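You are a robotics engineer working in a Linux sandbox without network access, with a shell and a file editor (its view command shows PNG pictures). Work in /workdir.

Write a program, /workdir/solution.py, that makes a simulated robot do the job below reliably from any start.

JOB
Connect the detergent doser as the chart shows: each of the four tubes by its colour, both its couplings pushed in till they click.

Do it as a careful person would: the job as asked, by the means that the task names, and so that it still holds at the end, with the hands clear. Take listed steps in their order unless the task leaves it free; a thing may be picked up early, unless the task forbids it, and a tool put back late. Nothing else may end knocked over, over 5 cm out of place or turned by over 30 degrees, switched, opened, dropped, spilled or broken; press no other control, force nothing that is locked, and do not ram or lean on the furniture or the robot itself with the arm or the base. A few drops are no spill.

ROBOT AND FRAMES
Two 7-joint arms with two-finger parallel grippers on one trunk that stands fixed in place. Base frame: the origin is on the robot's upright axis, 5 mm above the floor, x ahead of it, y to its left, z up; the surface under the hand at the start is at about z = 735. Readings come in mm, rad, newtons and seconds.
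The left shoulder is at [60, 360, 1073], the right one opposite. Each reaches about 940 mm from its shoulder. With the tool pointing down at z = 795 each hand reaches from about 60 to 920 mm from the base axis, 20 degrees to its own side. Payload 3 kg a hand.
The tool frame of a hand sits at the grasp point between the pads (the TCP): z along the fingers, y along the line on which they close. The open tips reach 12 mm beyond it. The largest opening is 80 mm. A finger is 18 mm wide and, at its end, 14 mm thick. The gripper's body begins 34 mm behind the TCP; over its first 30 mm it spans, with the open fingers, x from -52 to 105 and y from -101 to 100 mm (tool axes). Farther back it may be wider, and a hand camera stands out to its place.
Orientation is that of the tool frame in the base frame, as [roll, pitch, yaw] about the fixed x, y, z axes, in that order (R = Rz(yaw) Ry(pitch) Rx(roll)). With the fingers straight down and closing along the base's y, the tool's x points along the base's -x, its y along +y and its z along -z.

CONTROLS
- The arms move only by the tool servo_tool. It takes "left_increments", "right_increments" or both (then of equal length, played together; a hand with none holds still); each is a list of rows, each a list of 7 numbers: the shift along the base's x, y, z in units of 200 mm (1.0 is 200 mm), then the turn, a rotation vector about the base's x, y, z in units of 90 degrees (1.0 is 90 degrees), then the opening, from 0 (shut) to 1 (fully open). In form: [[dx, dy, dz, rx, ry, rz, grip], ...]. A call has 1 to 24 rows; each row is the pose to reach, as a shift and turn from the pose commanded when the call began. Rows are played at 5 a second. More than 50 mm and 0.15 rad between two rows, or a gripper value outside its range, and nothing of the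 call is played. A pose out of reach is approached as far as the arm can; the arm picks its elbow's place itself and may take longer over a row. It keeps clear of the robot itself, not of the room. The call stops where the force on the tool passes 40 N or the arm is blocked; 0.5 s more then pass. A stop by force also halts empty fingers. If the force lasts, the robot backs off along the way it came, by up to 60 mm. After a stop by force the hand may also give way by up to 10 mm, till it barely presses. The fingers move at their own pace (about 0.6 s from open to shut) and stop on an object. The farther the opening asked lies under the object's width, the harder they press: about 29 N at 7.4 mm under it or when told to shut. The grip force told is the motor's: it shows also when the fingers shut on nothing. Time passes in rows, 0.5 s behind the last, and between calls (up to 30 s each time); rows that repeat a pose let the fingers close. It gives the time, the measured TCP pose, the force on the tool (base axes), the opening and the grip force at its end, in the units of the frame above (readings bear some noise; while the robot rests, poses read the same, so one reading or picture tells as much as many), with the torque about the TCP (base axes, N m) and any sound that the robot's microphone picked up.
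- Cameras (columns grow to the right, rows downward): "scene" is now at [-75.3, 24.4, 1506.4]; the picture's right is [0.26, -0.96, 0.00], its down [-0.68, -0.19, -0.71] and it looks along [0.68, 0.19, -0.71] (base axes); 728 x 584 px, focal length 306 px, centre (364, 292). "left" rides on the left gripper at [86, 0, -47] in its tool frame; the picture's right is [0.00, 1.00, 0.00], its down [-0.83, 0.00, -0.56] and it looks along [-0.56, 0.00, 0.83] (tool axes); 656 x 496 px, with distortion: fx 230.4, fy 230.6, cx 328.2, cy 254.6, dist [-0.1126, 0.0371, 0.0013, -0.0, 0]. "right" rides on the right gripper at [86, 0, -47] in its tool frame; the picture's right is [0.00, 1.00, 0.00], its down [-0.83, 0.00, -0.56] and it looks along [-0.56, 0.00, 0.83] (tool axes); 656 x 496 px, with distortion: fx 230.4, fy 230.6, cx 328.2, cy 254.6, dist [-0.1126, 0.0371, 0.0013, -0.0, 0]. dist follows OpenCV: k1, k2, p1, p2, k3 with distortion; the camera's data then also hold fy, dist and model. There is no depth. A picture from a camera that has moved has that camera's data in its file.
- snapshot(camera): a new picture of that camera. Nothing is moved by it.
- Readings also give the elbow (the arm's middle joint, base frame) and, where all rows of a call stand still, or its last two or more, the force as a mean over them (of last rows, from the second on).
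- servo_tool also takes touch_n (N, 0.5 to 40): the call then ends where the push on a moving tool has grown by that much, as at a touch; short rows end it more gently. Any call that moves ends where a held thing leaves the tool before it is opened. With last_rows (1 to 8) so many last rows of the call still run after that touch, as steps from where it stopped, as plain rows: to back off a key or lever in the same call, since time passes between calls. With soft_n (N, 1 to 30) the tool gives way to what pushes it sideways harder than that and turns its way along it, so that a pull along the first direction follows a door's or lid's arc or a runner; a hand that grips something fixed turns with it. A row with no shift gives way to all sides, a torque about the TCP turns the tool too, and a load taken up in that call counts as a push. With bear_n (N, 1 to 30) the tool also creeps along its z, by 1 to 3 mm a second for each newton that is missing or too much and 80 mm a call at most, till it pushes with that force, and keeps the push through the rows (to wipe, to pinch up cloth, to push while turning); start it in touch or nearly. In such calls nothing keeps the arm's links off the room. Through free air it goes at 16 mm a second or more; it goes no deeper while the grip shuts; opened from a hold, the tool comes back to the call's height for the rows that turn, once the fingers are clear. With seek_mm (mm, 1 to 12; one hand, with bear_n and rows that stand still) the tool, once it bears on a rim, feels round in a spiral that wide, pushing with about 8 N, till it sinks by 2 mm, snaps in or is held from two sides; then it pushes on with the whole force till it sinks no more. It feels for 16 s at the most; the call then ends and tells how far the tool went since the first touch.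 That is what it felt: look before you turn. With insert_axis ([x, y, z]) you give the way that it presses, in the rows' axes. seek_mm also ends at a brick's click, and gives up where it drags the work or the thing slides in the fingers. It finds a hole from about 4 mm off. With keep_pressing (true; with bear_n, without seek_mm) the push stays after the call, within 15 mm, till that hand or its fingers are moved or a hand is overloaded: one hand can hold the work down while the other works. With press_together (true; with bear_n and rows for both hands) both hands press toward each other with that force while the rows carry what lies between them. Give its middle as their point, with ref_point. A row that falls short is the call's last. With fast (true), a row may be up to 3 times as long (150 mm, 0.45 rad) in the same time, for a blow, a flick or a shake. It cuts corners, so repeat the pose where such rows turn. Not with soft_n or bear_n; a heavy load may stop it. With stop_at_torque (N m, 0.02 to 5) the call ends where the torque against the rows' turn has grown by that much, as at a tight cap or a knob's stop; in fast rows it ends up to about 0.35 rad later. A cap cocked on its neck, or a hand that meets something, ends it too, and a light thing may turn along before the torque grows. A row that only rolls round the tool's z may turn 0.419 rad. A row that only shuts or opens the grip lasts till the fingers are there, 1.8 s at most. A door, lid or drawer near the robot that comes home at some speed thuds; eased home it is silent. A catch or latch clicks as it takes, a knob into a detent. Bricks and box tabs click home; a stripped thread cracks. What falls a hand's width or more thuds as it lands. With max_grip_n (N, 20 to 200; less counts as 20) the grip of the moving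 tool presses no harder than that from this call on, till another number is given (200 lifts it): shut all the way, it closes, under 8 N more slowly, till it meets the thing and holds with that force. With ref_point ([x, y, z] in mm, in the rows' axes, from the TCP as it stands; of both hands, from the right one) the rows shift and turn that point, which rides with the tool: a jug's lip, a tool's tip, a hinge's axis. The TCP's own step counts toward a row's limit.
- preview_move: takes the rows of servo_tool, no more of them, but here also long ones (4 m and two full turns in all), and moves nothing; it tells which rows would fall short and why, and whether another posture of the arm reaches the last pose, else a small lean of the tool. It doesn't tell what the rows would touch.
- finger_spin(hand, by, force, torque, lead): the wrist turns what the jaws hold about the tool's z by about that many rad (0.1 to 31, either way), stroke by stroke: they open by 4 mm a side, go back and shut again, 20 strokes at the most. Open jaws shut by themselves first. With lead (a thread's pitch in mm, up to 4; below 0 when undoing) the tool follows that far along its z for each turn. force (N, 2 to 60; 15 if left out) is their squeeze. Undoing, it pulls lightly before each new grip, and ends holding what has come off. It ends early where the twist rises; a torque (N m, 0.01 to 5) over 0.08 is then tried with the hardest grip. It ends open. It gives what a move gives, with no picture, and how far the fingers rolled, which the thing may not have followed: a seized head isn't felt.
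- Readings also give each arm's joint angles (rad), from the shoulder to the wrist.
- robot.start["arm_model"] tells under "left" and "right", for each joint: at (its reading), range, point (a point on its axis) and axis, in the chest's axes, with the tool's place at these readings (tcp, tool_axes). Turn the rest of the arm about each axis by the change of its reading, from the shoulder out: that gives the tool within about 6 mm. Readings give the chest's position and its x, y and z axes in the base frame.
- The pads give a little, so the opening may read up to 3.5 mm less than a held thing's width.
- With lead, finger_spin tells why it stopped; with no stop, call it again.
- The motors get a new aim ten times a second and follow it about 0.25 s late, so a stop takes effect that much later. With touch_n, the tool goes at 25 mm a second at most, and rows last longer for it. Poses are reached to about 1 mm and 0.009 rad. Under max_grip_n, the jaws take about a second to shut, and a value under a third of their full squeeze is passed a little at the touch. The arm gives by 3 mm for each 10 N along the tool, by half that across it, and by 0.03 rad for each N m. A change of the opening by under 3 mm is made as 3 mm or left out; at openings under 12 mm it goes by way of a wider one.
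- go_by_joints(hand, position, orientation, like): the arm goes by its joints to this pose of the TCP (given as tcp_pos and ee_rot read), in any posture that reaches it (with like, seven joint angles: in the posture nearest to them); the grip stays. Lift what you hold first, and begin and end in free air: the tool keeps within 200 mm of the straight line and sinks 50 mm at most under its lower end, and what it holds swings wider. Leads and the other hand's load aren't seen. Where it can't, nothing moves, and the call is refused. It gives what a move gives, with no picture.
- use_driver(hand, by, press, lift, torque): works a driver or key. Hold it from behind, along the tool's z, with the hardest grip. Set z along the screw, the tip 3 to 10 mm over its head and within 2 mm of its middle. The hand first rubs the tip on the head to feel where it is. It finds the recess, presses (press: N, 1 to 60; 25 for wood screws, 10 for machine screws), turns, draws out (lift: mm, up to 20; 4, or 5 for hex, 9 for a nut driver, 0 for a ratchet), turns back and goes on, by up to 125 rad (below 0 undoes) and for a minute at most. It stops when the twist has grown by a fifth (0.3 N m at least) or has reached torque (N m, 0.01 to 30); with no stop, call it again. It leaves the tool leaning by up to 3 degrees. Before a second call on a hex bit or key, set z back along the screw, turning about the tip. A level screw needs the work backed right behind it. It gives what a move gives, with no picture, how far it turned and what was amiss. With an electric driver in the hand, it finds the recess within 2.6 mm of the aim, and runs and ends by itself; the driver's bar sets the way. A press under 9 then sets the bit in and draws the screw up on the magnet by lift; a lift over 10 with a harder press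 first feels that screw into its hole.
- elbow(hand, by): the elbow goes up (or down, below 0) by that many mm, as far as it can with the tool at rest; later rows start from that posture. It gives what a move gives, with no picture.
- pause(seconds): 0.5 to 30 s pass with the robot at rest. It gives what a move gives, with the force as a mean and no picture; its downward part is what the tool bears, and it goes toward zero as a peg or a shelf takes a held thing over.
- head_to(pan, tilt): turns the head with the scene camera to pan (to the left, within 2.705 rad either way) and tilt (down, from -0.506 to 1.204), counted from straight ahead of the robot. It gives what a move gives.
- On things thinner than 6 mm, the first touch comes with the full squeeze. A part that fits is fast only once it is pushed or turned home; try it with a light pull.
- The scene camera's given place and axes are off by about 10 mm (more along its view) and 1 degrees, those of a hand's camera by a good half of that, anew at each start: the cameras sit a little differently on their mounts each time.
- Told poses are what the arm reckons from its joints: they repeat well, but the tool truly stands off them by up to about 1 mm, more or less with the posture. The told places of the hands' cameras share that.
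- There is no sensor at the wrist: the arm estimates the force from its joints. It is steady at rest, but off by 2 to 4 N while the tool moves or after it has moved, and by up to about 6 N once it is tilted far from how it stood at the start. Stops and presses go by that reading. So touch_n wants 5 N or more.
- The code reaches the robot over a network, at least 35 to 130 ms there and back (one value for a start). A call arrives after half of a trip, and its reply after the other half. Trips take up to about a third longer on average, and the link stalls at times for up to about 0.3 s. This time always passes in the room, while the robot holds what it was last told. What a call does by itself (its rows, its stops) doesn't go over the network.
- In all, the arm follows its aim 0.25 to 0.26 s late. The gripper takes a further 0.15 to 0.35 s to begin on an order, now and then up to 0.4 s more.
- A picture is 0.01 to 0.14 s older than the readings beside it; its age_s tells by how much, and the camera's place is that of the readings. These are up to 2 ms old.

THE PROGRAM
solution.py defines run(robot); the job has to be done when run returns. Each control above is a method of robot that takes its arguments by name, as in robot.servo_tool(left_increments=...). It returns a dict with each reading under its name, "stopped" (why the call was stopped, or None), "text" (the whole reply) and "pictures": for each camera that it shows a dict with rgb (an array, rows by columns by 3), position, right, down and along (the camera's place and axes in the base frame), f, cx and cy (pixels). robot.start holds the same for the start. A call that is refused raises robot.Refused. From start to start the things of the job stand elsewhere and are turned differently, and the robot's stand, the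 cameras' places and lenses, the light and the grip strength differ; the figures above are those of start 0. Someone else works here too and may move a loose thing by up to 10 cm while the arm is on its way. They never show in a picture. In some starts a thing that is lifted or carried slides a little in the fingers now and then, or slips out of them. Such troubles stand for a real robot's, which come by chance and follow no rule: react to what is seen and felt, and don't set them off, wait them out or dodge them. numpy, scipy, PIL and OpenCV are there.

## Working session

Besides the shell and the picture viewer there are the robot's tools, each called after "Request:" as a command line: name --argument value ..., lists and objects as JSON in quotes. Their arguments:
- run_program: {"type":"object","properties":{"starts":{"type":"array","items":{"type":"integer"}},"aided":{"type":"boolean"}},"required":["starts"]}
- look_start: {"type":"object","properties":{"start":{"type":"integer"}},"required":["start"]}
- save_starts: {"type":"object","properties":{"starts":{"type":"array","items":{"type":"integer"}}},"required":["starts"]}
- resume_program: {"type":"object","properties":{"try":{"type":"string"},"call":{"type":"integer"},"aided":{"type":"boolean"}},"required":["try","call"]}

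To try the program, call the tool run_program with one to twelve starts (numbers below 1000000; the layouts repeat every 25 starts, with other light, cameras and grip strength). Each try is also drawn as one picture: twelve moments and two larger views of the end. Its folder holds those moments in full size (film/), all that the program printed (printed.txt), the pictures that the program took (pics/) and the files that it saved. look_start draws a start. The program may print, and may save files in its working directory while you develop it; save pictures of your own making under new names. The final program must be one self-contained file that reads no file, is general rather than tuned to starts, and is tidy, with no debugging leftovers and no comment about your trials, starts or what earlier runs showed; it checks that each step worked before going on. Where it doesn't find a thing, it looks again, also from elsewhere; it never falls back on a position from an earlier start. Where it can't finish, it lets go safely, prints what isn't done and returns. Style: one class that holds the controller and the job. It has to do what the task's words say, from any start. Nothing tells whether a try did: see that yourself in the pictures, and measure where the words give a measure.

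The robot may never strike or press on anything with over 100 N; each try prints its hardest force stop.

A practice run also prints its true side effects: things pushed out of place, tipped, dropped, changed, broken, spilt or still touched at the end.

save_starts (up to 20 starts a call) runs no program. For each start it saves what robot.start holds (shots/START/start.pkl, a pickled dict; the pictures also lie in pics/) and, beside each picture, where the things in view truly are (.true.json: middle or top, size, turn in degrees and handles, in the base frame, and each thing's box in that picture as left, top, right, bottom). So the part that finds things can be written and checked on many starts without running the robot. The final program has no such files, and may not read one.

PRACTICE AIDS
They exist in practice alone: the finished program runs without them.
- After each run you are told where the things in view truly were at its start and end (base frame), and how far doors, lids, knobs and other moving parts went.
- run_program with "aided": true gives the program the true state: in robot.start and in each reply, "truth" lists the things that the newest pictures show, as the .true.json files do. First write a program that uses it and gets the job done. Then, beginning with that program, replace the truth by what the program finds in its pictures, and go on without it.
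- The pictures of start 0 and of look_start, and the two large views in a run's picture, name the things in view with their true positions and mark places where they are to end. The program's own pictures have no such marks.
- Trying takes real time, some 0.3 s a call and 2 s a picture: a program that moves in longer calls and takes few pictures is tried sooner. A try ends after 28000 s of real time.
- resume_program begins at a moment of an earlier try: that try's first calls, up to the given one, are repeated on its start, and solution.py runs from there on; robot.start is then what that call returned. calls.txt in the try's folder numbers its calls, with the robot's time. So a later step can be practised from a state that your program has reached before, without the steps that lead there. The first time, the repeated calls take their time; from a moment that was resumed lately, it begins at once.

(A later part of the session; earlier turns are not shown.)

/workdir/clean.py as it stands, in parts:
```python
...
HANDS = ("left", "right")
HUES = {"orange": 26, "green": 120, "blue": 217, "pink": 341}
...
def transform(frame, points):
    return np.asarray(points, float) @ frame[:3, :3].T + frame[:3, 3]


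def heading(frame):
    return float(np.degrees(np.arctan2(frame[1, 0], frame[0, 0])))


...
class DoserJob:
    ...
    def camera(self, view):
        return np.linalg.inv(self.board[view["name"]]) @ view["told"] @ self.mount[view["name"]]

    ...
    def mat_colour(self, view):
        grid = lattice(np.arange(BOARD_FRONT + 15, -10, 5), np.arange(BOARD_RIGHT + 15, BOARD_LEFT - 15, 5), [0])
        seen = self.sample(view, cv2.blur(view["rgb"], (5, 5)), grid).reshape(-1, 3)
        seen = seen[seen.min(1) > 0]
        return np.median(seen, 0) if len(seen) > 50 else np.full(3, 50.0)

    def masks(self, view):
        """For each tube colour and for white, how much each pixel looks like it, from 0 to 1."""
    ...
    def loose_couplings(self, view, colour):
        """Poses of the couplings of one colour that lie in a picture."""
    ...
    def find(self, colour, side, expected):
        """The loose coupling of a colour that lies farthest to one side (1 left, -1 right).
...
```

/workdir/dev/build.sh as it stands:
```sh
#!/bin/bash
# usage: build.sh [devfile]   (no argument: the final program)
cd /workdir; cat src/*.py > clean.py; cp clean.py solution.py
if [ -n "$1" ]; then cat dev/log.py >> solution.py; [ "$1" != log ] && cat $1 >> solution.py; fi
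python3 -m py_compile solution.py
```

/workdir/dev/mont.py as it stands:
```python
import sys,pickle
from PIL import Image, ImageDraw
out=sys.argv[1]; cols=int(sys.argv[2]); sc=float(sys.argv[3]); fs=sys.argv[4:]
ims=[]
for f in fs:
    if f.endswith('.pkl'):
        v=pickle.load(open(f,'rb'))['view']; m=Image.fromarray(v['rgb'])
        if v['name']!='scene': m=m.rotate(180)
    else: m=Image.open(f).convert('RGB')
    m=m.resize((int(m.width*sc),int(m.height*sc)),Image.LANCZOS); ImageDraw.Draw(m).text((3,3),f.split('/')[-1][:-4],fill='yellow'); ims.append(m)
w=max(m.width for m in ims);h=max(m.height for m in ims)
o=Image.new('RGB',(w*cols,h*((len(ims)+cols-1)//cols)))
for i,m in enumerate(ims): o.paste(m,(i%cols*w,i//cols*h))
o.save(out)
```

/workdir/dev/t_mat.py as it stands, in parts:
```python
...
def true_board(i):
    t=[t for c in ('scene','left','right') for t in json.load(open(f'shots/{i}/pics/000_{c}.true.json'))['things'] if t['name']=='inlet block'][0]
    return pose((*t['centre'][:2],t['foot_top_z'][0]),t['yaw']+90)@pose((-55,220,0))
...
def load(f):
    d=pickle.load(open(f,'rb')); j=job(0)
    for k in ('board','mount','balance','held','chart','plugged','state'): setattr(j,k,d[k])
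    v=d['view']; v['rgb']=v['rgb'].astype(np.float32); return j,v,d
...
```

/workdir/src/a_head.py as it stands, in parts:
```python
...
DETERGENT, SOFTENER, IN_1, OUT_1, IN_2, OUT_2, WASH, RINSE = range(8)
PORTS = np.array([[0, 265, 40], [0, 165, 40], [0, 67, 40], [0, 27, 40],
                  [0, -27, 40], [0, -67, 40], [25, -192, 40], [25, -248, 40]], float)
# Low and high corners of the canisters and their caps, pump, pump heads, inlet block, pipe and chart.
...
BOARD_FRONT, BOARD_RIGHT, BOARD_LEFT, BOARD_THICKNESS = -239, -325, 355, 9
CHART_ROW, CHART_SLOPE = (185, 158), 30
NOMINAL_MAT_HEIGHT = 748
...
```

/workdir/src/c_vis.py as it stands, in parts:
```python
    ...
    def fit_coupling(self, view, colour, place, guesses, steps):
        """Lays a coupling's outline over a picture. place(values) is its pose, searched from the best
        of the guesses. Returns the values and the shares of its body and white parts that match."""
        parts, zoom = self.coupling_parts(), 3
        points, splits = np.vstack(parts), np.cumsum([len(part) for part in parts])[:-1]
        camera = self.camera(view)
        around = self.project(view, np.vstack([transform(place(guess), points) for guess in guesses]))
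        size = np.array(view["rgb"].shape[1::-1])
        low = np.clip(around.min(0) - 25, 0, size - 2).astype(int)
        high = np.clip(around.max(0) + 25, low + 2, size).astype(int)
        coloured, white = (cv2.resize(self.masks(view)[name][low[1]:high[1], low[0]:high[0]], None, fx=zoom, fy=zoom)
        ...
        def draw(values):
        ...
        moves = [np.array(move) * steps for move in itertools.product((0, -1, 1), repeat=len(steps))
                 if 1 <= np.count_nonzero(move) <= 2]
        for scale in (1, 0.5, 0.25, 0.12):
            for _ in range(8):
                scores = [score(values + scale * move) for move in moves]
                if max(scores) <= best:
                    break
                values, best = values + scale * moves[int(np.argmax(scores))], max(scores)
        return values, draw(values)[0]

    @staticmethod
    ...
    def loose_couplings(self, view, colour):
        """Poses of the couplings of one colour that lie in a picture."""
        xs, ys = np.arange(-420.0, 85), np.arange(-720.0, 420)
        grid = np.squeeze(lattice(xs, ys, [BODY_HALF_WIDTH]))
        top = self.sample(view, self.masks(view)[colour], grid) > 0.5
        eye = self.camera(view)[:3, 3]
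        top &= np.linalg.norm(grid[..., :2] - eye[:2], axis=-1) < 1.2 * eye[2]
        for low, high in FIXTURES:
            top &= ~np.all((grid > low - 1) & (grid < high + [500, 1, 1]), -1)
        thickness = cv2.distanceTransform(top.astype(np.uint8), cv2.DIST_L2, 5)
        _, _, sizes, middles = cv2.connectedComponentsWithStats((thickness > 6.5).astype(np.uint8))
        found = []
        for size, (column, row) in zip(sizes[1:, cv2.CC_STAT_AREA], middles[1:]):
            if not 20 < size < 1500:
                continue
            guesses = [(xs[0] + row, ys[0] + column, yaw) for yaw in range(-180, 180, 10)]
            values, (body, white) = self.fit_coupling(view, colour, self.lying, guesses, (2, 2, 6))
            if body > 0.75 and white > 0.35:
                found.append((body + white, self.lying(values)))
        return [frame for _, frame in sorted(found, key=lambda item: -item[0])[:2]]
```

View /workdir/pics/a.png

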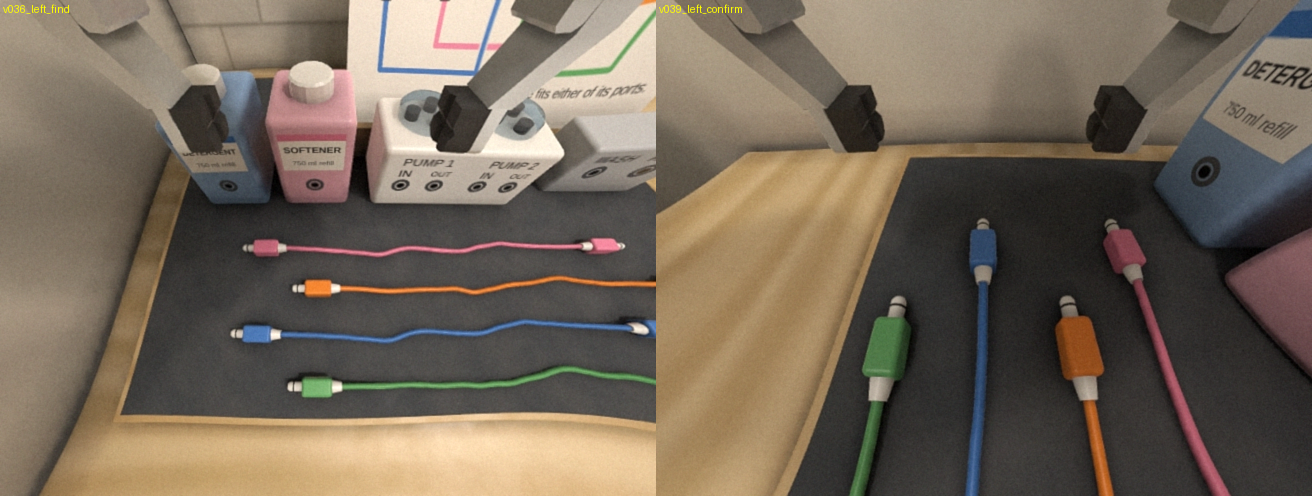

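```bash
cd /workdir && cat > /tmp/t.py <<'E'
exec(open('dev/t_mat.py').read().split("if __name__")[0])
j,v,d=load(sys.argv[1])
print(j.camera(v)[:3,3], j.balance, j.mat_colour(v), j.mount[v['name']][:3,3])
o=j.fit_coupling
def f(*a):
    r=o(*a); print('   fit',a[1],r[0],np.round(r[1],2).tolist()); return r
j.fit_coupling=f
for c in HUES: print(c,[(f[:3,3],heading(f)) for f in j.loose_couplings(v,c)])
m=j.masks(v)
im=np.stack([m['pink']+m['orange']+m['white'],m['green']+.5*m['orange']+m['white'],m['blue']+m['white']+.6*m['pink']],-1)
cv2.imwrite('pics/a.png',np.hstack([v['rgb'][::-1,::-1,::-1],255*im[::-1,::-1,::-1]]))
E
cp /tmp/t.py dev/t_view.py; python3 dev/t_view.py runs/005_start0/v039*
```

```text
[-159.4  131.8  125.2] {'left': array([1. , 1. , 1.1], dtype=float32), 'right': array([0.9, 1. , 1.1], dtype=float32)} [43.4 41.4 38.8] [ 2.9 -0.4 12. ]
   fit orange [-112.7  160.4   90. ] [0.96, 0.82]
orange [(array([-112.7,  160.4,    8. ]), 89.99999999999999)]
   fit green [-205.5  160.    90.7] [0.95, 0.89]
green [(array([-205.5,  160. ,    8. ]), 90.72)]
   fit blue [-159.   220.3  -90. ] [0.83, 0.74]
blue [(array([-159. ,  220.3,    8. ]), -89.99999999999999)]
   fit pink [-66.4 219.3  89.3] [0.97, 0.82]
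pink [(array([-66.4, 219.3,   8. ]), 89.28)][ WARN:0@1.570] global loadsave.cpp:1063 imwrite_ Unsupported depth image for selected encoder is fallbacked to CV_8U.
```

View /workdir/pics/a.png

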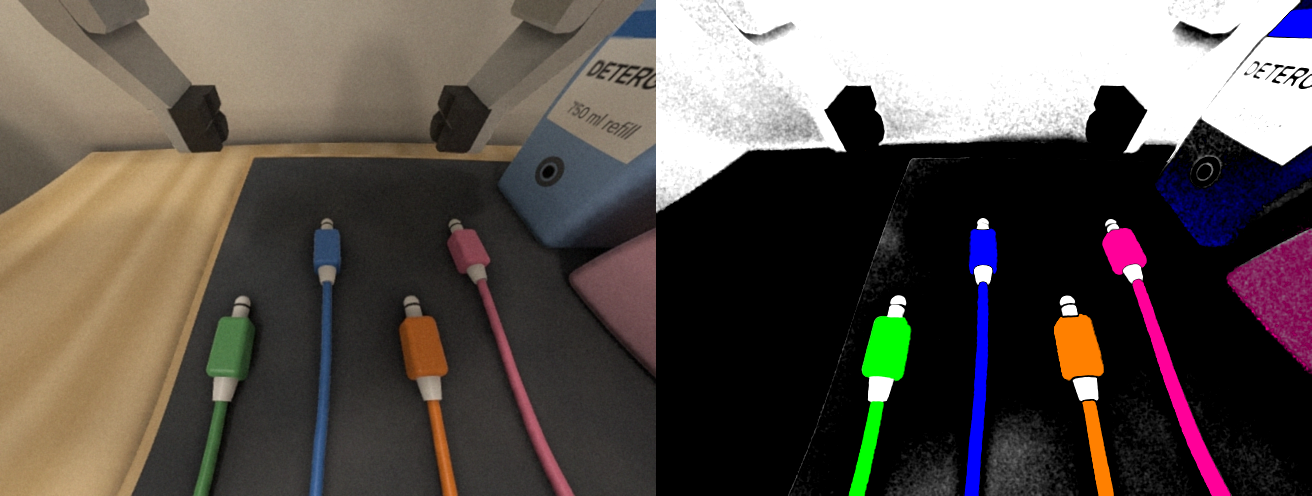

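```bash
cd /workdir && cat > /tmp/t.py <<'E'
exec(open('dev/t_mat.py').read().split("if __name__")[0])
import glob
for f in sorted(glob.glob('runs/003_start0/s*.pkl'))[3:]:
    d=pickle.load(open(f,'rb')); tr=d.get('truth')
    tr=tr['things'] if isinstance(tr,dict) and 'things' in tr else tr
    print(f,[(t['centre'],transform(np.linalg.inv(true_board(0)),t['centre'])) for t in tr if t['name']=='blue coupling'])
for f in glob.glob('runs/00[45]_start0/v*find.pkl'):
    j,v,d=load(f)
    for h in HANDS:
        e=np.linalg.inv(true_board(0))@j.board[h]; print(h,e[:3,3],heading(e),j.mount[h][:3,3],np.degrees(Rotation.from_matrix(j.mount[h][:3,:3]).as_rotvec()).round(2).tolist())
print(true_board(0)[:3,3]); print(d['truth'] if not isinstance(d['truth'],list) else d['truth'][:2])
E
python3 /tmp/t.py | cut -c1-400
```

```text
runs/003_start0/s003_left.pkl [([508.0, 453.0, 752.0], array([-158.7,  228.3,    8. ])), ([546.0, 29.0, 752.0], array([-157.8, -197.4,    8. ]))]
runs/003_start0/s004_left.pkl [([629.0, 500.0, 785.0], array([-34.1, 264.6,  41. ])), ([511.0, 147.0, 752.0], array([-182.4,  -76.8,    8. ]))]
runs/003_start0/s005_right.pkl [([629.0, 500.0, 785.0], array([-34.1, 264.6,  41. ])), ([511.0, 147.0, 752.0], array([-182.4,  -76.8,    8. ]))]
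runs/003_start0/s006_left.pkl [([657.0, 503.0, 786.0], array([ -5.9, 265.2,  42. ])), ([509.0, 158.0, 752.0], array([-183.5,  -65.6,    8. ]))]
runs/003_start0/s007_right.pkl [([657.0, 503.0, 786.0], array([ -5.9, 265.2,  42. ])), ([509.0, 158.0, 752.0], array([-183.5,  -65.6,    8. ]))]
runs/003_start0/s008_left.pkl [([657.0, 503.0, 786.0], array([ -5.9, 265.2,  42. ])), ([508.0, 159.0, 752.0], array([-184.4,  -64.5,    8. ]))]
runs/003_start0/s009_left.pkl [([657.0, 503.0, 786.0], array([ -5.9, 265.2,  42. ])), ([508.0, 159.0, 752.0], array([-184.4,  -64.5,    8. ]))]
runs/003_start0/s010_right.pkl [([657.0, 503.0, 786.0], array([ -5.9, 265.2,  42. ])), ([508.0, 159.0, 752.0], array([-184.4,  -64.5,    8. ]))]
runs/003_start0/s011_right.pkl [([657.0, 503.0, 786.0], array([ -5.9, 265.2,  42. ])), ([508.0, 159.0, 752.0], array([-184.4,  -64.5,    8. ]))]
left [-0.8  0.1  2. ] -0.30278167060350913 [ 2.2 -0.3 12.1] [-0.07, -0.09, -0.01]
right [ 0.8 -0.   2.6] -0.2081336424198868 [-0.7 -4.8 10.9] [-0.17, -0.01, -0.56]
left [-1.1  0.4  1.9] -0.38846067378913796 [ 2.9 -0.4 12. ] [-0.01, -0.15, 0.02]
right [0.4 0.3 2.8] -0.10789837510811628 [-0.8 -5.  10.8] [-0.22, 0.09, -0.64]
[686.  239.4 744. ]
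[{'name': 'green tube', 'centre': [486.0, 177.0, 748.0], 'corners': [[471.0, 361.0, 752.0], [502.0, -7.0, 752.0], [502.0, -7.0, 752.0], [471.0, 361.0, 752.0]], 'top_z': 752.0}, {'name': 'green coupling', 'centre': [468.0, 389.0, 752.0], 'size': [16.0, 16.0, 41.0], 'yaw': -92.0, 'tilt': 90, 'foot_top_z': [744.0, 760.0]}]
```

```bash
cd /workdir && python3 - <<'E'
s=open('src/a_head.py').read()
s=s.replace(", 40], [0",", 42], [0").replace("27, 40]","27, 42]").replace("-67, 40]","-67, 42]").replace("-192, 40]","-192, 42]").replace("-248, 40]","-248, 42]")
s=s.replace("CHART_ROW, CHART_SLOPE = (185, 158), 30","CHART_ROW, CHART_SLOPE = (185, 160), 30")
open('src/a_head.py','w').write(s)
s=open('src/c_vis.py').read()
s=s.replace('''of the guesses. Returns the values and the shares of its body and white parts that match."""''','''of the guesses. Returns the score, the values and the matching shares of its coloured and white parts."""''')
s=s.replace("        return values, draw(values)[0]\n","        return best, values, draw(values)[0]\n")
s=s.replace('''            values, (body, white) = self.fit_coupling(view, colour, self.lying, guesses, (2, 2, 6))
''','''            one_way = self.fit_coupling(view, colour, self.lying, guesses, (2, 2, 6))
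            other_way = self.fit_coupling(view, colour, self.lying, [one_way[1] + (0, 0, 180)], (2, 2, 6))
            _, values, (body, white) = max(one_way, other_way, key=lambda fit: fit[0])
''')
open('src/c_vis.py','w').write(s)
E
grep -n -A1 "^PORTS" src/a_head.py; dev/build.sh log; python3 dev/t_view.py runs/005_start0/v039* 2>&1 | grep -v fit
```

```text
20:PORTS = np.array([[0, 265, 42], [0, 165, 42], [0, 67, 42], [0, 27, 42],
21-                  [0, -27, 42], [0, -67, 42], [25, -192, 42], [25, -248, 42]], float)
[ WARN:0@1.857] global loadsave.cpp:1063 imwrite_ Unsupported depth image for selected encoder is fallbacked to CV_8U.
[-159.4  131.8  125.2] {'left': array([1. , 1. , 1.1], dtype=float32), 'right': array([0.9, 1. , 1.1], dtype=float32)} [43.4 41.4 38.8] [ 2.9 -0.4 12. ]
orange [(array([-112.7,  160.4,    8. ]), 89.99999999999999)]
green [(array([-205.5,  160. ,    8. ]), 90.72)]
blue [(array([-159.,  219.,    8.]), 89.99999999999999)]
pink [(array([-66.4, 219.3,   8. ]), 89.28)]
```

Request:
run_program --starts '[0]' --aided true

```text
start 0: the program ran to its end; ended at 361 s after 206 calls; force stops 0; side effects: none; picture: runs/006_start0/film.png
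truly, at the start (base frame, mm): green tube middle [486.0, 177.0, 748.0]; green coupling middle [468.0, 389.0, 752.0], turned -92.0 degrees; green coupling middle [504.0, -35.0, 752.0], turned -126.0 degrees; blue tube middle [528.0, 241.0, 748.0]; blue coupling middle [510.0, 453.0, 752.0], turned -104.0 degrees; blue coupling middle [546.0, 29.0, 752.0], turned -101.0 degrees; orange tube middle [580.0, 185.0, 748.0]; orange coupling middle [562.0, 397.0, 752.0], turned -91.0 degrees; orange coupling middle [598.0, -27.0, 752.0], turned -111.0 degrees; pink tube middle [622.0, 249.0, 748.0]; pink coupling middle [604.0, 460.0, 752.0], turned -104.0 degrees; pink coupling middle [640.0, 37.0, 752.0], turned -101.0 degrees; detergent canister middle [706.0, 507.0, 815.0], turned -85.0 degrees; softener canister middle [715.0, 407.0, 815.0], turned -85.0 degrees; inlet block middle [760.0, 25.0, 783.0], turned -85.0 degrees; dosing pump middle [728.0, 243.0, 799.0], turned -85.0 degrees
truly, at the end (base frame, mm): green tube middle [597.0, 148.0, 772.0]; green coupling middle [677.0, 265.0, 786.0], turned 158.0 degrees; green coupling middle [720.0, 49.0, 787.0], turned -78.0 degrees; blue tube middle [560.0, 399.0, 768.0]; blue coupling middle [657.0, 503.0, 786.0], turned 93.0 degrees; blue coupling middle [674.0, 305.0, 786.0], turned -152.0 degrees; orange tube middle [597.0, 73.0, 768.0]; orange coupling middle [685.0, 172.0, 786.0], turned 23.0 degrees; orange coupling middle [721.0, -7.0, 788.0], turned 11.0 degrees; pink tube middle [568.0, 301.0, 765.0]; pink coupling middle [665.0, 403.0, 786.0], turned -12.0 degrees; pink coupling middle [682.0, 212.0, 786.0], turned -145.0 degrees
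('blue', 'pink', 'blue', 'green', 'pink', 'orange', 'green', 'orange')
blue [-157.  221.    8.] 90 [(np.float64(0.73), 'left', 0)]
DETERGENT left  snap [-0.3  0.2 -0.1]
orange [-109. -251.    8.] -89 [(np.float64(1.0), 'right', 0)]
pink [ -63. -191.    8.] -90 []
pink [ -92. -188.    8.] -105 [(np.float64(1.0), 'left', 0)]
PUMP 2 IN left  snap [-0.1 -0.4  0.5]
pink [-53. 181.   8.] 14 [(np.float64(0.79), 'left', 0)]
SOFTENER left  snap [-0.5  0.5  0.6]
blue [-193.  -49.    8.] -94 [(np.float64(1.0), 'left', 0)]
PUMP 1 IN left  snap [ 0.4 -0.1  1.6]
orange [-125. -100.    8.] 82 [(np.float64(1.0), 'left', 0)]
PUMP 2 OUT left  snap [ 1.5 -0.5 -0.3]
orange [-187. -391.   -1.] -93 [(np.float64(1.0), 'right', 0)]
RINSE right   [-2.3  0.3  1. ]
green [-204.  161.    8.] 93 [(np.float64(0.96), 'left', 0)]
PUMP 1 OUT left  snap [ 1.5 -0.  -0.2]
green [-202. -253.    8.] -74 [(np.float64(1.0), 'right', 0)]
WASH right  snap [ 0.7 -0.2  0.6]
```

```bash
cd /workdir; sed -n '36,210p' runs/006_start0/trace.txt | sed 's/ q\[[^]]*\]//' | grep -v go_by | cut -c1-260
```

```text
#36 snap left find
#39 snap left confirm
#40 t55.4 servo l p[-158.2  213.1   45.7] F[-0.1 -1.5 -1.9] gap 30.4/0.2  
#41 t57.2 servo l p[-157.9  213.4   16.4] F[ 0.8 -0.9 -1.9] gap 30.4/0.0 {'touch_n': 9} 
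#42 t58.8 servo l p[-157.9  213.4   16.4] F[ 0.8 -0.8 -2. ] gap 15.2/28.9  
#43 t64.2 servo l p[-86.  253.2  62.5] F[-1.1 -2.  -2.4] gap 15.2/29.0  
#44 t65.0 servo l p[-76.6 262.   62.2] F[-0.7 -1.2 -2.4] gap 15.2/29.0  
#45 snap left connect
#46 t66.9 servo l p[-39.1 262.1  49.1] F[-2.2 -2.1 -2.8] gap 15.2/29.6  
#47 t71.2 servo l p[-21.6 262.1  49.7] F[-3.4 -0.4 -1.6] gap 15.2/28.8 {'bear_n': 30, 'seek_mm': 5} {'stopped': 'stopped in row 2 (left hand): it sank and bears again, or is held from two sides; the commanded pose is now the measured one', 'the left tool went 
#48 snap left connect
#49 t73.0 servo l p[-20.9 262.1  50.1] F[-3.5 -0.7 -1.8] gap 26.2/0.1  
#50 t75.2 servo l p[-74.4 220.6 114.6] F[ 0.1 -1.8 -3.5] gap 26.2/0.1  
#51 snap left connect
#58 snap right find
#61 snap right confirm
#62 t94.7 servo r p[-109.8 -246.5   45.8] F[ 1.2 -0.6 -0.3] gap 30.0/0.0  
#63 t96.5 servo r p[-109.8 -246.    15.3] F[ 1.7 -0.9  0.9] gap 30.0/0.0 {'touch_n': 9} 
#64 t98.1 servo r p[-109.7 -246.2   15.5] F[ 1.8 -1.   0.9] gap 15.6/29.4  
#65 t103.7 servo r p[-169.8 -515.9   43.2] F[1.5 0.5 1.6] gap 15.6/29.1  
#66 t105.9 servo r p[-170.1 -504.3    7.6] F[ 0.6 -1.4  0.2] gap 15.6/29.1 {'touch_n': 9} 
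#67 t107.3 servo r p[-170.1 -504.4    7.6] F[ 0.5 -1.1  0.3] gap 26.2/0.0  
#68 t109.5 servo r p[-172.7 -504.5  115.1] F[ 0.5 -1.   0.3] gap 26.2/0.1  
#71 snap right find
#73 snap right confirm
#74 t117.9 servo r p[ -39.8 -188.3   65.8] F[ 0.5 -1.6  1.1] gap 0.0/20.1  
#75 t119.9 servo r p[ -39.8 -188.1   15.9] F[ 0.6 -2.  -0.4] gap 0.0/19.9  
#76 t123.7 servo r p[ -63.9 -182.5  100.6] F[ 0.4  0.1 -1.8] gap 0.0/20.7  
#78 snap right find
#83 snap left confirm
#84 t136.0 servo l p[ -89.2 -183.7   46. ] F[0.9 0.4 0. ] gap 30.4/0.1  
#85 t137.8 servo l p[ -89.7 -183.2   16.5] F[0.8 1.2 1. ] gap 30.4/0.1 {'touch_n': 9} 
#86 t139.4 servo l p[ -89.7 -183.1   16.4] F[1.1 1.3 0.6] gap 15.6/29.0  
#87 t144.8 servo l p[ -87.8 -171.3   66.2] F[ 0.   0.2 -1.1] gap 15.6/28.9  
#88 t148.2 servo l p[-73.4 -27.2  62.2] F[ 0.2 -2.3 -0.3] gap 15.6/29.0  
#89 snap left connect
#90 t150.1 servo l p[-36.5 -27.   50. ] F[-1.6  0.  -0.5] gap 15.6/28.9  
#91 t157.8 servo l p[-18.4 -27.5  50.6] F[ 0.6  1.1 -1.7] gap 15.6/28.4 {'bear_n': 30, 'seek_mm': 5} {'stopped': 'stopped in row 2 (left hand): it sank and bears again, or is held from two sides; the commanded pose is now the measured one', 'the left tool went
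#92 snap left connect
#93 t159.3 servo l p[-19.3 -27.6  50.6] F[-0.5  0.4 -1.7] gap 26.2/0.1  
#94 t161.3 servo l p[-75.7 -27.3 115.2] F[ 0.2 -1.3 -2.1] gap 26.2/0.1  
#95 snap left connect
#97 snap left find
#100 snap left confirm
#101 t170.3 servo l p[-61.6 180.1  46.8] F[-0.  -0.3 -1.2] gap 30.4/0.1  
#102 t172.1 servo l p[-61.8 180.1  16.3] F[-0.4 -1.1 -0.7] gap 30.4/0.1 {'touch_n': 9} 
#103 t173.7 servo l p[-61.8 180.   16.4] F[-1.  -1.1 -1.2] gap 15.2/29.3  
#104 t175.9 servo l p[-76.7 164.9  62.6] F[ 0.3 -0.6 -1.7] gap 15.2/28.6  
#105 snap left connect
#106 t177.8 servo l p[-39.4 164.8  49.9] F[-1.3 -1.3 -0.6] gap 15.2/28.7  
#107 t182.2 servo l p[-21.8 165.5  51.1] F[-0.7 -1.4 -2.6] gap 15.2/28.8 {'bear_n': 30, 'seek_mm': 5} {'stopped': 'stopped in row 2 (left hand): it sank and bears again, or is held from two sides; the commanded pose is now the measured one', 'the left tool wen
#108 snap left connect
#109 t184.1 servo l p[-21.1 165.6  50.4] F[-1.2 -0.8 -0.9] gap 26.2/0.0  
#110 t186.1 servo l p[-74.8 164.8 114.7] F[-0.3 -1.9 -3. ] gap 26.2/0.0  
#111 snap left connect
#115 snap left find
#118 snap left confirm
#119 t199.1 servo l p[-191.7  -46.2   46. ] F[1.2 0.2 0.6] gap 30.4/0.0  
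#120 t201.1 servo l p[-192.   -45.5   19. ] F[ 1.6 -0.4  3. ] gap 30.4/0.0 {'touch_n': 9} {'stopped': "stopped in row 6 (left hand): the force on the tool changed by as much as was asked; the commanded pose now lies on the row's line, as far along as the tool 
#121 t202.7 servo l p[-192.9  -45.2   18.8] F[-2.4  0.3  5.3] gap 15.6/29.1  
#122 t208.2 servo l p[-112.7   35.8   63.9] F[-1.  -1.5 -1.6] gap 15.6/29.0  
#123 t209.6 servo l p[-74.7  66.6  61.8] F[ 0.2 -1.1 -2. ] gap 15.6/29.0  
#124 snap left connect
#125 t211.4 servo l p[-37.3  67.3  49.4] F[-0.7 -1.   0. ] gap 15.6/29.0  
#126 t216.3 servo l p[-17.8  67.   51.8] F[-3.2 -0.4 -0.3] gap 15.2/28.5 {'bear_n': 30, 'seek_mm': 5} {'stopped': 'stopped in row 2 (left hand): it sank and bears again, or is held from two sides; the commanded pose is now the measured one', 'the left tool wen
#127 snap left connect
#128 t217.9 servo l p[-17.8  67.   51.8] F[-0.9 -0.2 -0.9] gap 26.2/0.1  
#129 t219.9 servo l p[-75.1  66.3 114.8] F[ 0.2 -0.5 -1.5] gap 26.2/0.1  
#130 snap left connect
#132 snap left find
#135 snap left confirm
#136 t228.3 servo l p[-125.8 -104.    46.4] F[-0.4 -1.2 -1. ] gap 30.4/0.0  
#137 t230.1 servo l p[-126.1 -103.8   15.8] F[ 0.4 -0.4 -0.6] gap 30.4/0.0 {'touch_n': 9} 
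#138 t231.7 servo l p[-126.1 -103.8   15.9] F[ 0.1 -0.2 -0.2] gap 15.2/28.9  
#139 t236.7 servo l p[-73.6 -67.1  62.4] F[-1.3 -0.6 -1.4] gap 15.2/28.4  
#140 snap left connect
#141 t238.6 servo l p[-36.5 -66.9  50.2] F[-0.3 -0.8 -1.2] gap 15.2/28.4  
#142 t242.9 servo l p[-16.9 -67.5  49.8] F[-0.  -1.3 -1.6] gap 15.2/28.7 {'bear_n': 30, 'seek_mm': 5} {'stopped': 'stopped in row 2 (left hand): it sank and bears again, or is held from two sides; the commanded pose is now the measured one', 'the left tool wen
#143 snap left connect
#144 t244.6 servo l p[-16.9 -67.5  49.8] F[-0.  -1.3 -0.5] gap 26.2/0.0  
#145 t246.7 servo l p[-74.6 -67.4 114.4] F[-0.5 -1.  -1.9] gap 26.2/0.1  
#146 snap left connect
#150 snap right find
#153 snap right confirm
#154 t259.7 servo r p[-187.1 -386.8   36.9] F[ 0.3 -0.4  1.1] gap 30.0/0.0  
#155 t261.5 servo r p[-187.1 -386.8    6.8] F[ 2.4 -0.6  0.2] gap 30.0/0.0 {'touch_n': 9} 
#156 t263.1 servo r p[-187.  -386.9    6.7] F[ 1.4 -1.   0.2] gap 15.6/29.6  
#157 t268.5 servo r p[-115.4 -298.3   65.2] F[-0.1 -2.4  0.1] gap 15.6/29.1  
#158 t270.4 servo r p[ -48.2 -248.4   61.6] F[-0.4 -2.5  0.1] gap 15.6/29.0  
#159 snap right connect
#160 t272.2 servo r p[ -11.4 -248.4   50.4] F[-1.8 -2.6 -0.2] gap 15.6/28.8  
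#161 t280.6 servo r p[   4.3 -247.6   51. ] F[-3.2 -2.9 -0.9] gap 15.6/29.1 {'bear_n': 30, 'seek_mm': 5} {'stopped': 'stopped in row 2 (right hand): it sank and bears again, or is held from two sides; the commanded pose is now the measured one', 'the right too
#162 snap right connect
#163 t282.2 servo r p[   4.3 -247.6   51.1] F[-1.9 -2.6 -1. ] gap 26.2/0.1  
#164 t284.4 servo r p[ -74.5 -247.3  114. ] F[ 3.4 -3.5 -0.5] gap 26.2/0.0  
#165 snap right connect
#169 snap left find
#172 snap left confirm
#173 t298.5 servo l p[-205.3  156.3   45.6] F[-0.8 -0.6 -1.3] gap 30.4/0.1  
#174 t300.3 servo l p[-205.   156.6   15.9] F[ 1.7 -1.3 -1.2] gap 30.4/0.1 {'touch_n': 9} 
#175 t301.9 servo l p[-204.9  156.6   15.9] F[ 1.7 -1.  -1.1] gap 15.2/29.1  
#176 t307.4 servo l p[-115.7   62.8   64.5] F[-1.7  0.  -2.4] gap 15.2/29.0  
#177 t308.8 servo l p[-73.9  27.   61.5] F[-1.3 -0.6 -1.3] gap 15.2/29.4  
#178 snap left connect
#179 t310.6 servo l p[-36.9  26.9  50.1] F[-2.5  0.6 -1.1] gap 15.2/29.4  
#180 t315.5 servo l p[-16.7  27.   50. ] F[-0.5 -0.7 -2.2] gap 15.2/29.2 {'bear_n': 30, 'seek_mm': 5} {'stopped': 'stopped in row 2 (left hand): it sank and bears again, or is held from two sides; the commanded pose is now the measured one', 'the left tool wen
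#181 snap left connect
#182 t317.2 servo l p[-16.7  27.1  50. ] F[-0.7 -0.5 -0.5] gap 26.2/0.2  
#183 t319.2 servo l p[-75.1  27.4 114.3] F[-0.2  0.  -1.8] gap 26.2/0.0  
#184 snap left connect
#190 snap right find
#192 snap right confirm
#193 t335.4 servo r p[-203.1 -248.4   45.6] F[ 0.5 -1.2 -0.4] gap 30.4/0.0  
#194 t337.2 servo r p[-203.  -248.2   16. ] F[1.  0.1 1.1] gap 30.4/0.1 {'touch_n': 9} 
#195 t338.9 servo r p[-202.8 -248.5   15.9] F[1.5 0.5 0.7] gap 15.6/29.2  
#196 t344.3 servo r p[ -73.2 -199.9   62.8] F[ 0.1 -1.1  0.3] gap 15.6/29.2  
#197 t345.3 servo r p[ -48.2 -193.1   62. ] F[ 0.8 -2.5 -0.1] gap 15.6/29.0  
#198 snap right connect
#199 t347.2 servo r p[ -11.6 -193.8   49.7] F[-0.  -2.8 -0.2] gap 15.6/29.3  
#200 t352.7 servo r p[   7.5 -193.9   50.5] F[-1.4 -3.3 -1.1] gap 15.2/28.8 {'bear_n': 30, 'seek_mm': 5} {'stopped': 'stopped in row 2 (right hand): it sank and bears again, or is held from two sides; the commanded pose is now the measured one', 'the right too
#201 snap right connect
#202 t354.4 servo r p[   8.6 -193.6   50.6] F[-1.3 -1.7 -0.4] gap 26.2/0.1  
#203 t356.6 servo r p[ -74.3 -193.6  114.4] F[-1.  -1.1 -1.4] gap 26.2/0.2  
#204 snap right connect
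```

View /workdir/runs/006_start0/film.png

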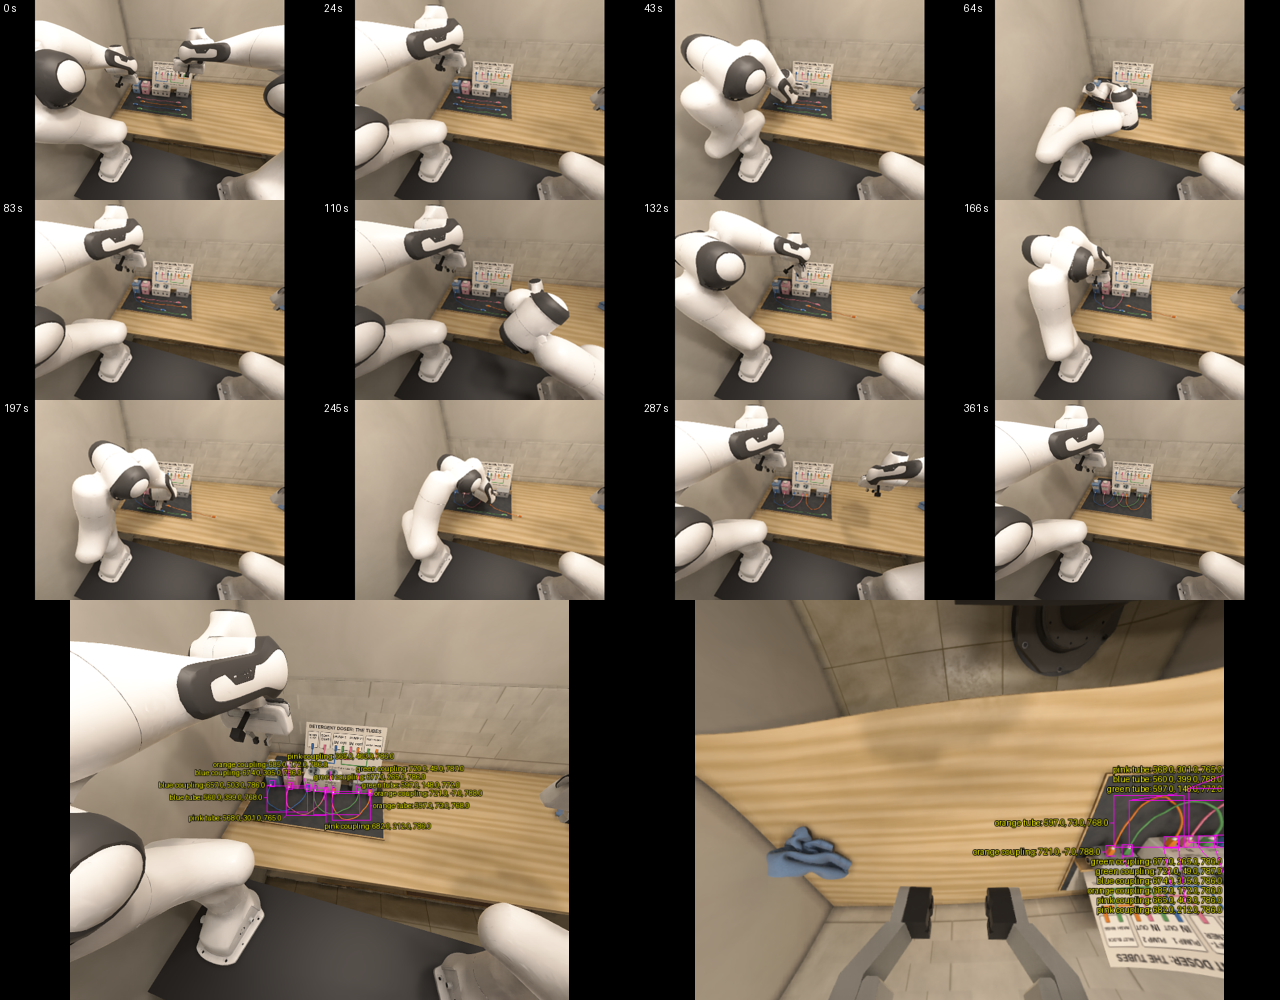

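```bash
cd /workdir && grep seek_mm runs/006_start0/trace.txt | sed 's/.*measured one//' ; python3 dev/mont.py pics/a.png 3 0.8 runs/006_start0/v*find.pkl; python3 dev/mont.py pics/b.png 3 0.8 runs/006_start0/v{089,092,095,159,162,165,198,201,204}*.pkl; ls runs/006_start0/*find*; python3 - <<'E'
import pickle
d=pickle.load(open('/workdir/runs/006_start0/v162_right_connect.pkl','rb')); print(d['state']['text'])
E
```

```text
'}
'}
'}
'}
'}
'}
'}
'}
runs/006_start0/v036_left_find.pkl
runs/006_start0/v058_right_find.pkl
runs/006_start0/v071_right_find.pkl
runs/006_start0/v078_right_find.pkl
runs/006_start0/v097_left_find.pkl
runs/006_start0/v115_left_find.pkl
runs/006_start0/v132_left_find.pkl
runs/006_start0/v150_right_find.pkl
runs/006_start0/v169_left_find.pkl
runs/006_start0/v190_right_find.pkl
time_s: 280.6
left_tcp_pos: [400.2, 340.2, 1200.1]
left_ee_rot: [-3.14, -0.002, 3.14]
left_force: [1.8, 0.2, -0.9]
left_mean force: [1.69, -0.56, -0.47]
left_wrist_torque: [-0.11, 0.23, -0.09]
left_finger_gap: 26.2
left_gripper_force: 0.0
left_joint angles: [-0.25, -0.714, 0.222, 2.374, 0.145, 1.471, -0.096]
left_elbow: [-77.0, 307.1, 1365.0]
right_tcp_pos: [711.3, -7.2, 796.2]
right_ee_rot: [-3.133, 0.403, -3.053]
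right_force: [-2.9, -3.2, -0.9]
right_mean force: [-9.82, -4.71, 0.29]
right_wrist_torque: [0.03, -0.33, 0.15]
right_finger_gap: 15.6
right_gripper_force: 29.1
right_joint angles: [0.789, 0.885, -0.307, 1.656, 0.089, 0.279, 0.463]
right_elbow: [285.0, -169.1, 1212.1]
right joints allow a turn about the tool's z of: [2.094, -4.712]
the right tool went since the first touch: [6.7, 1.1, 1.0]
chest position: [0.0, 0.0, 1073.0]
chest axes: [[1.0, 0.0, 0.0], [0.0, 1.0, 0.0], [0.0, 0.0, 1.0]]
head pan, tilt: [0.269, 0.785]
stopped in row 2 (right hand): it sank and bears again, or is held from two sides; the commanded pose is now the measured one
```

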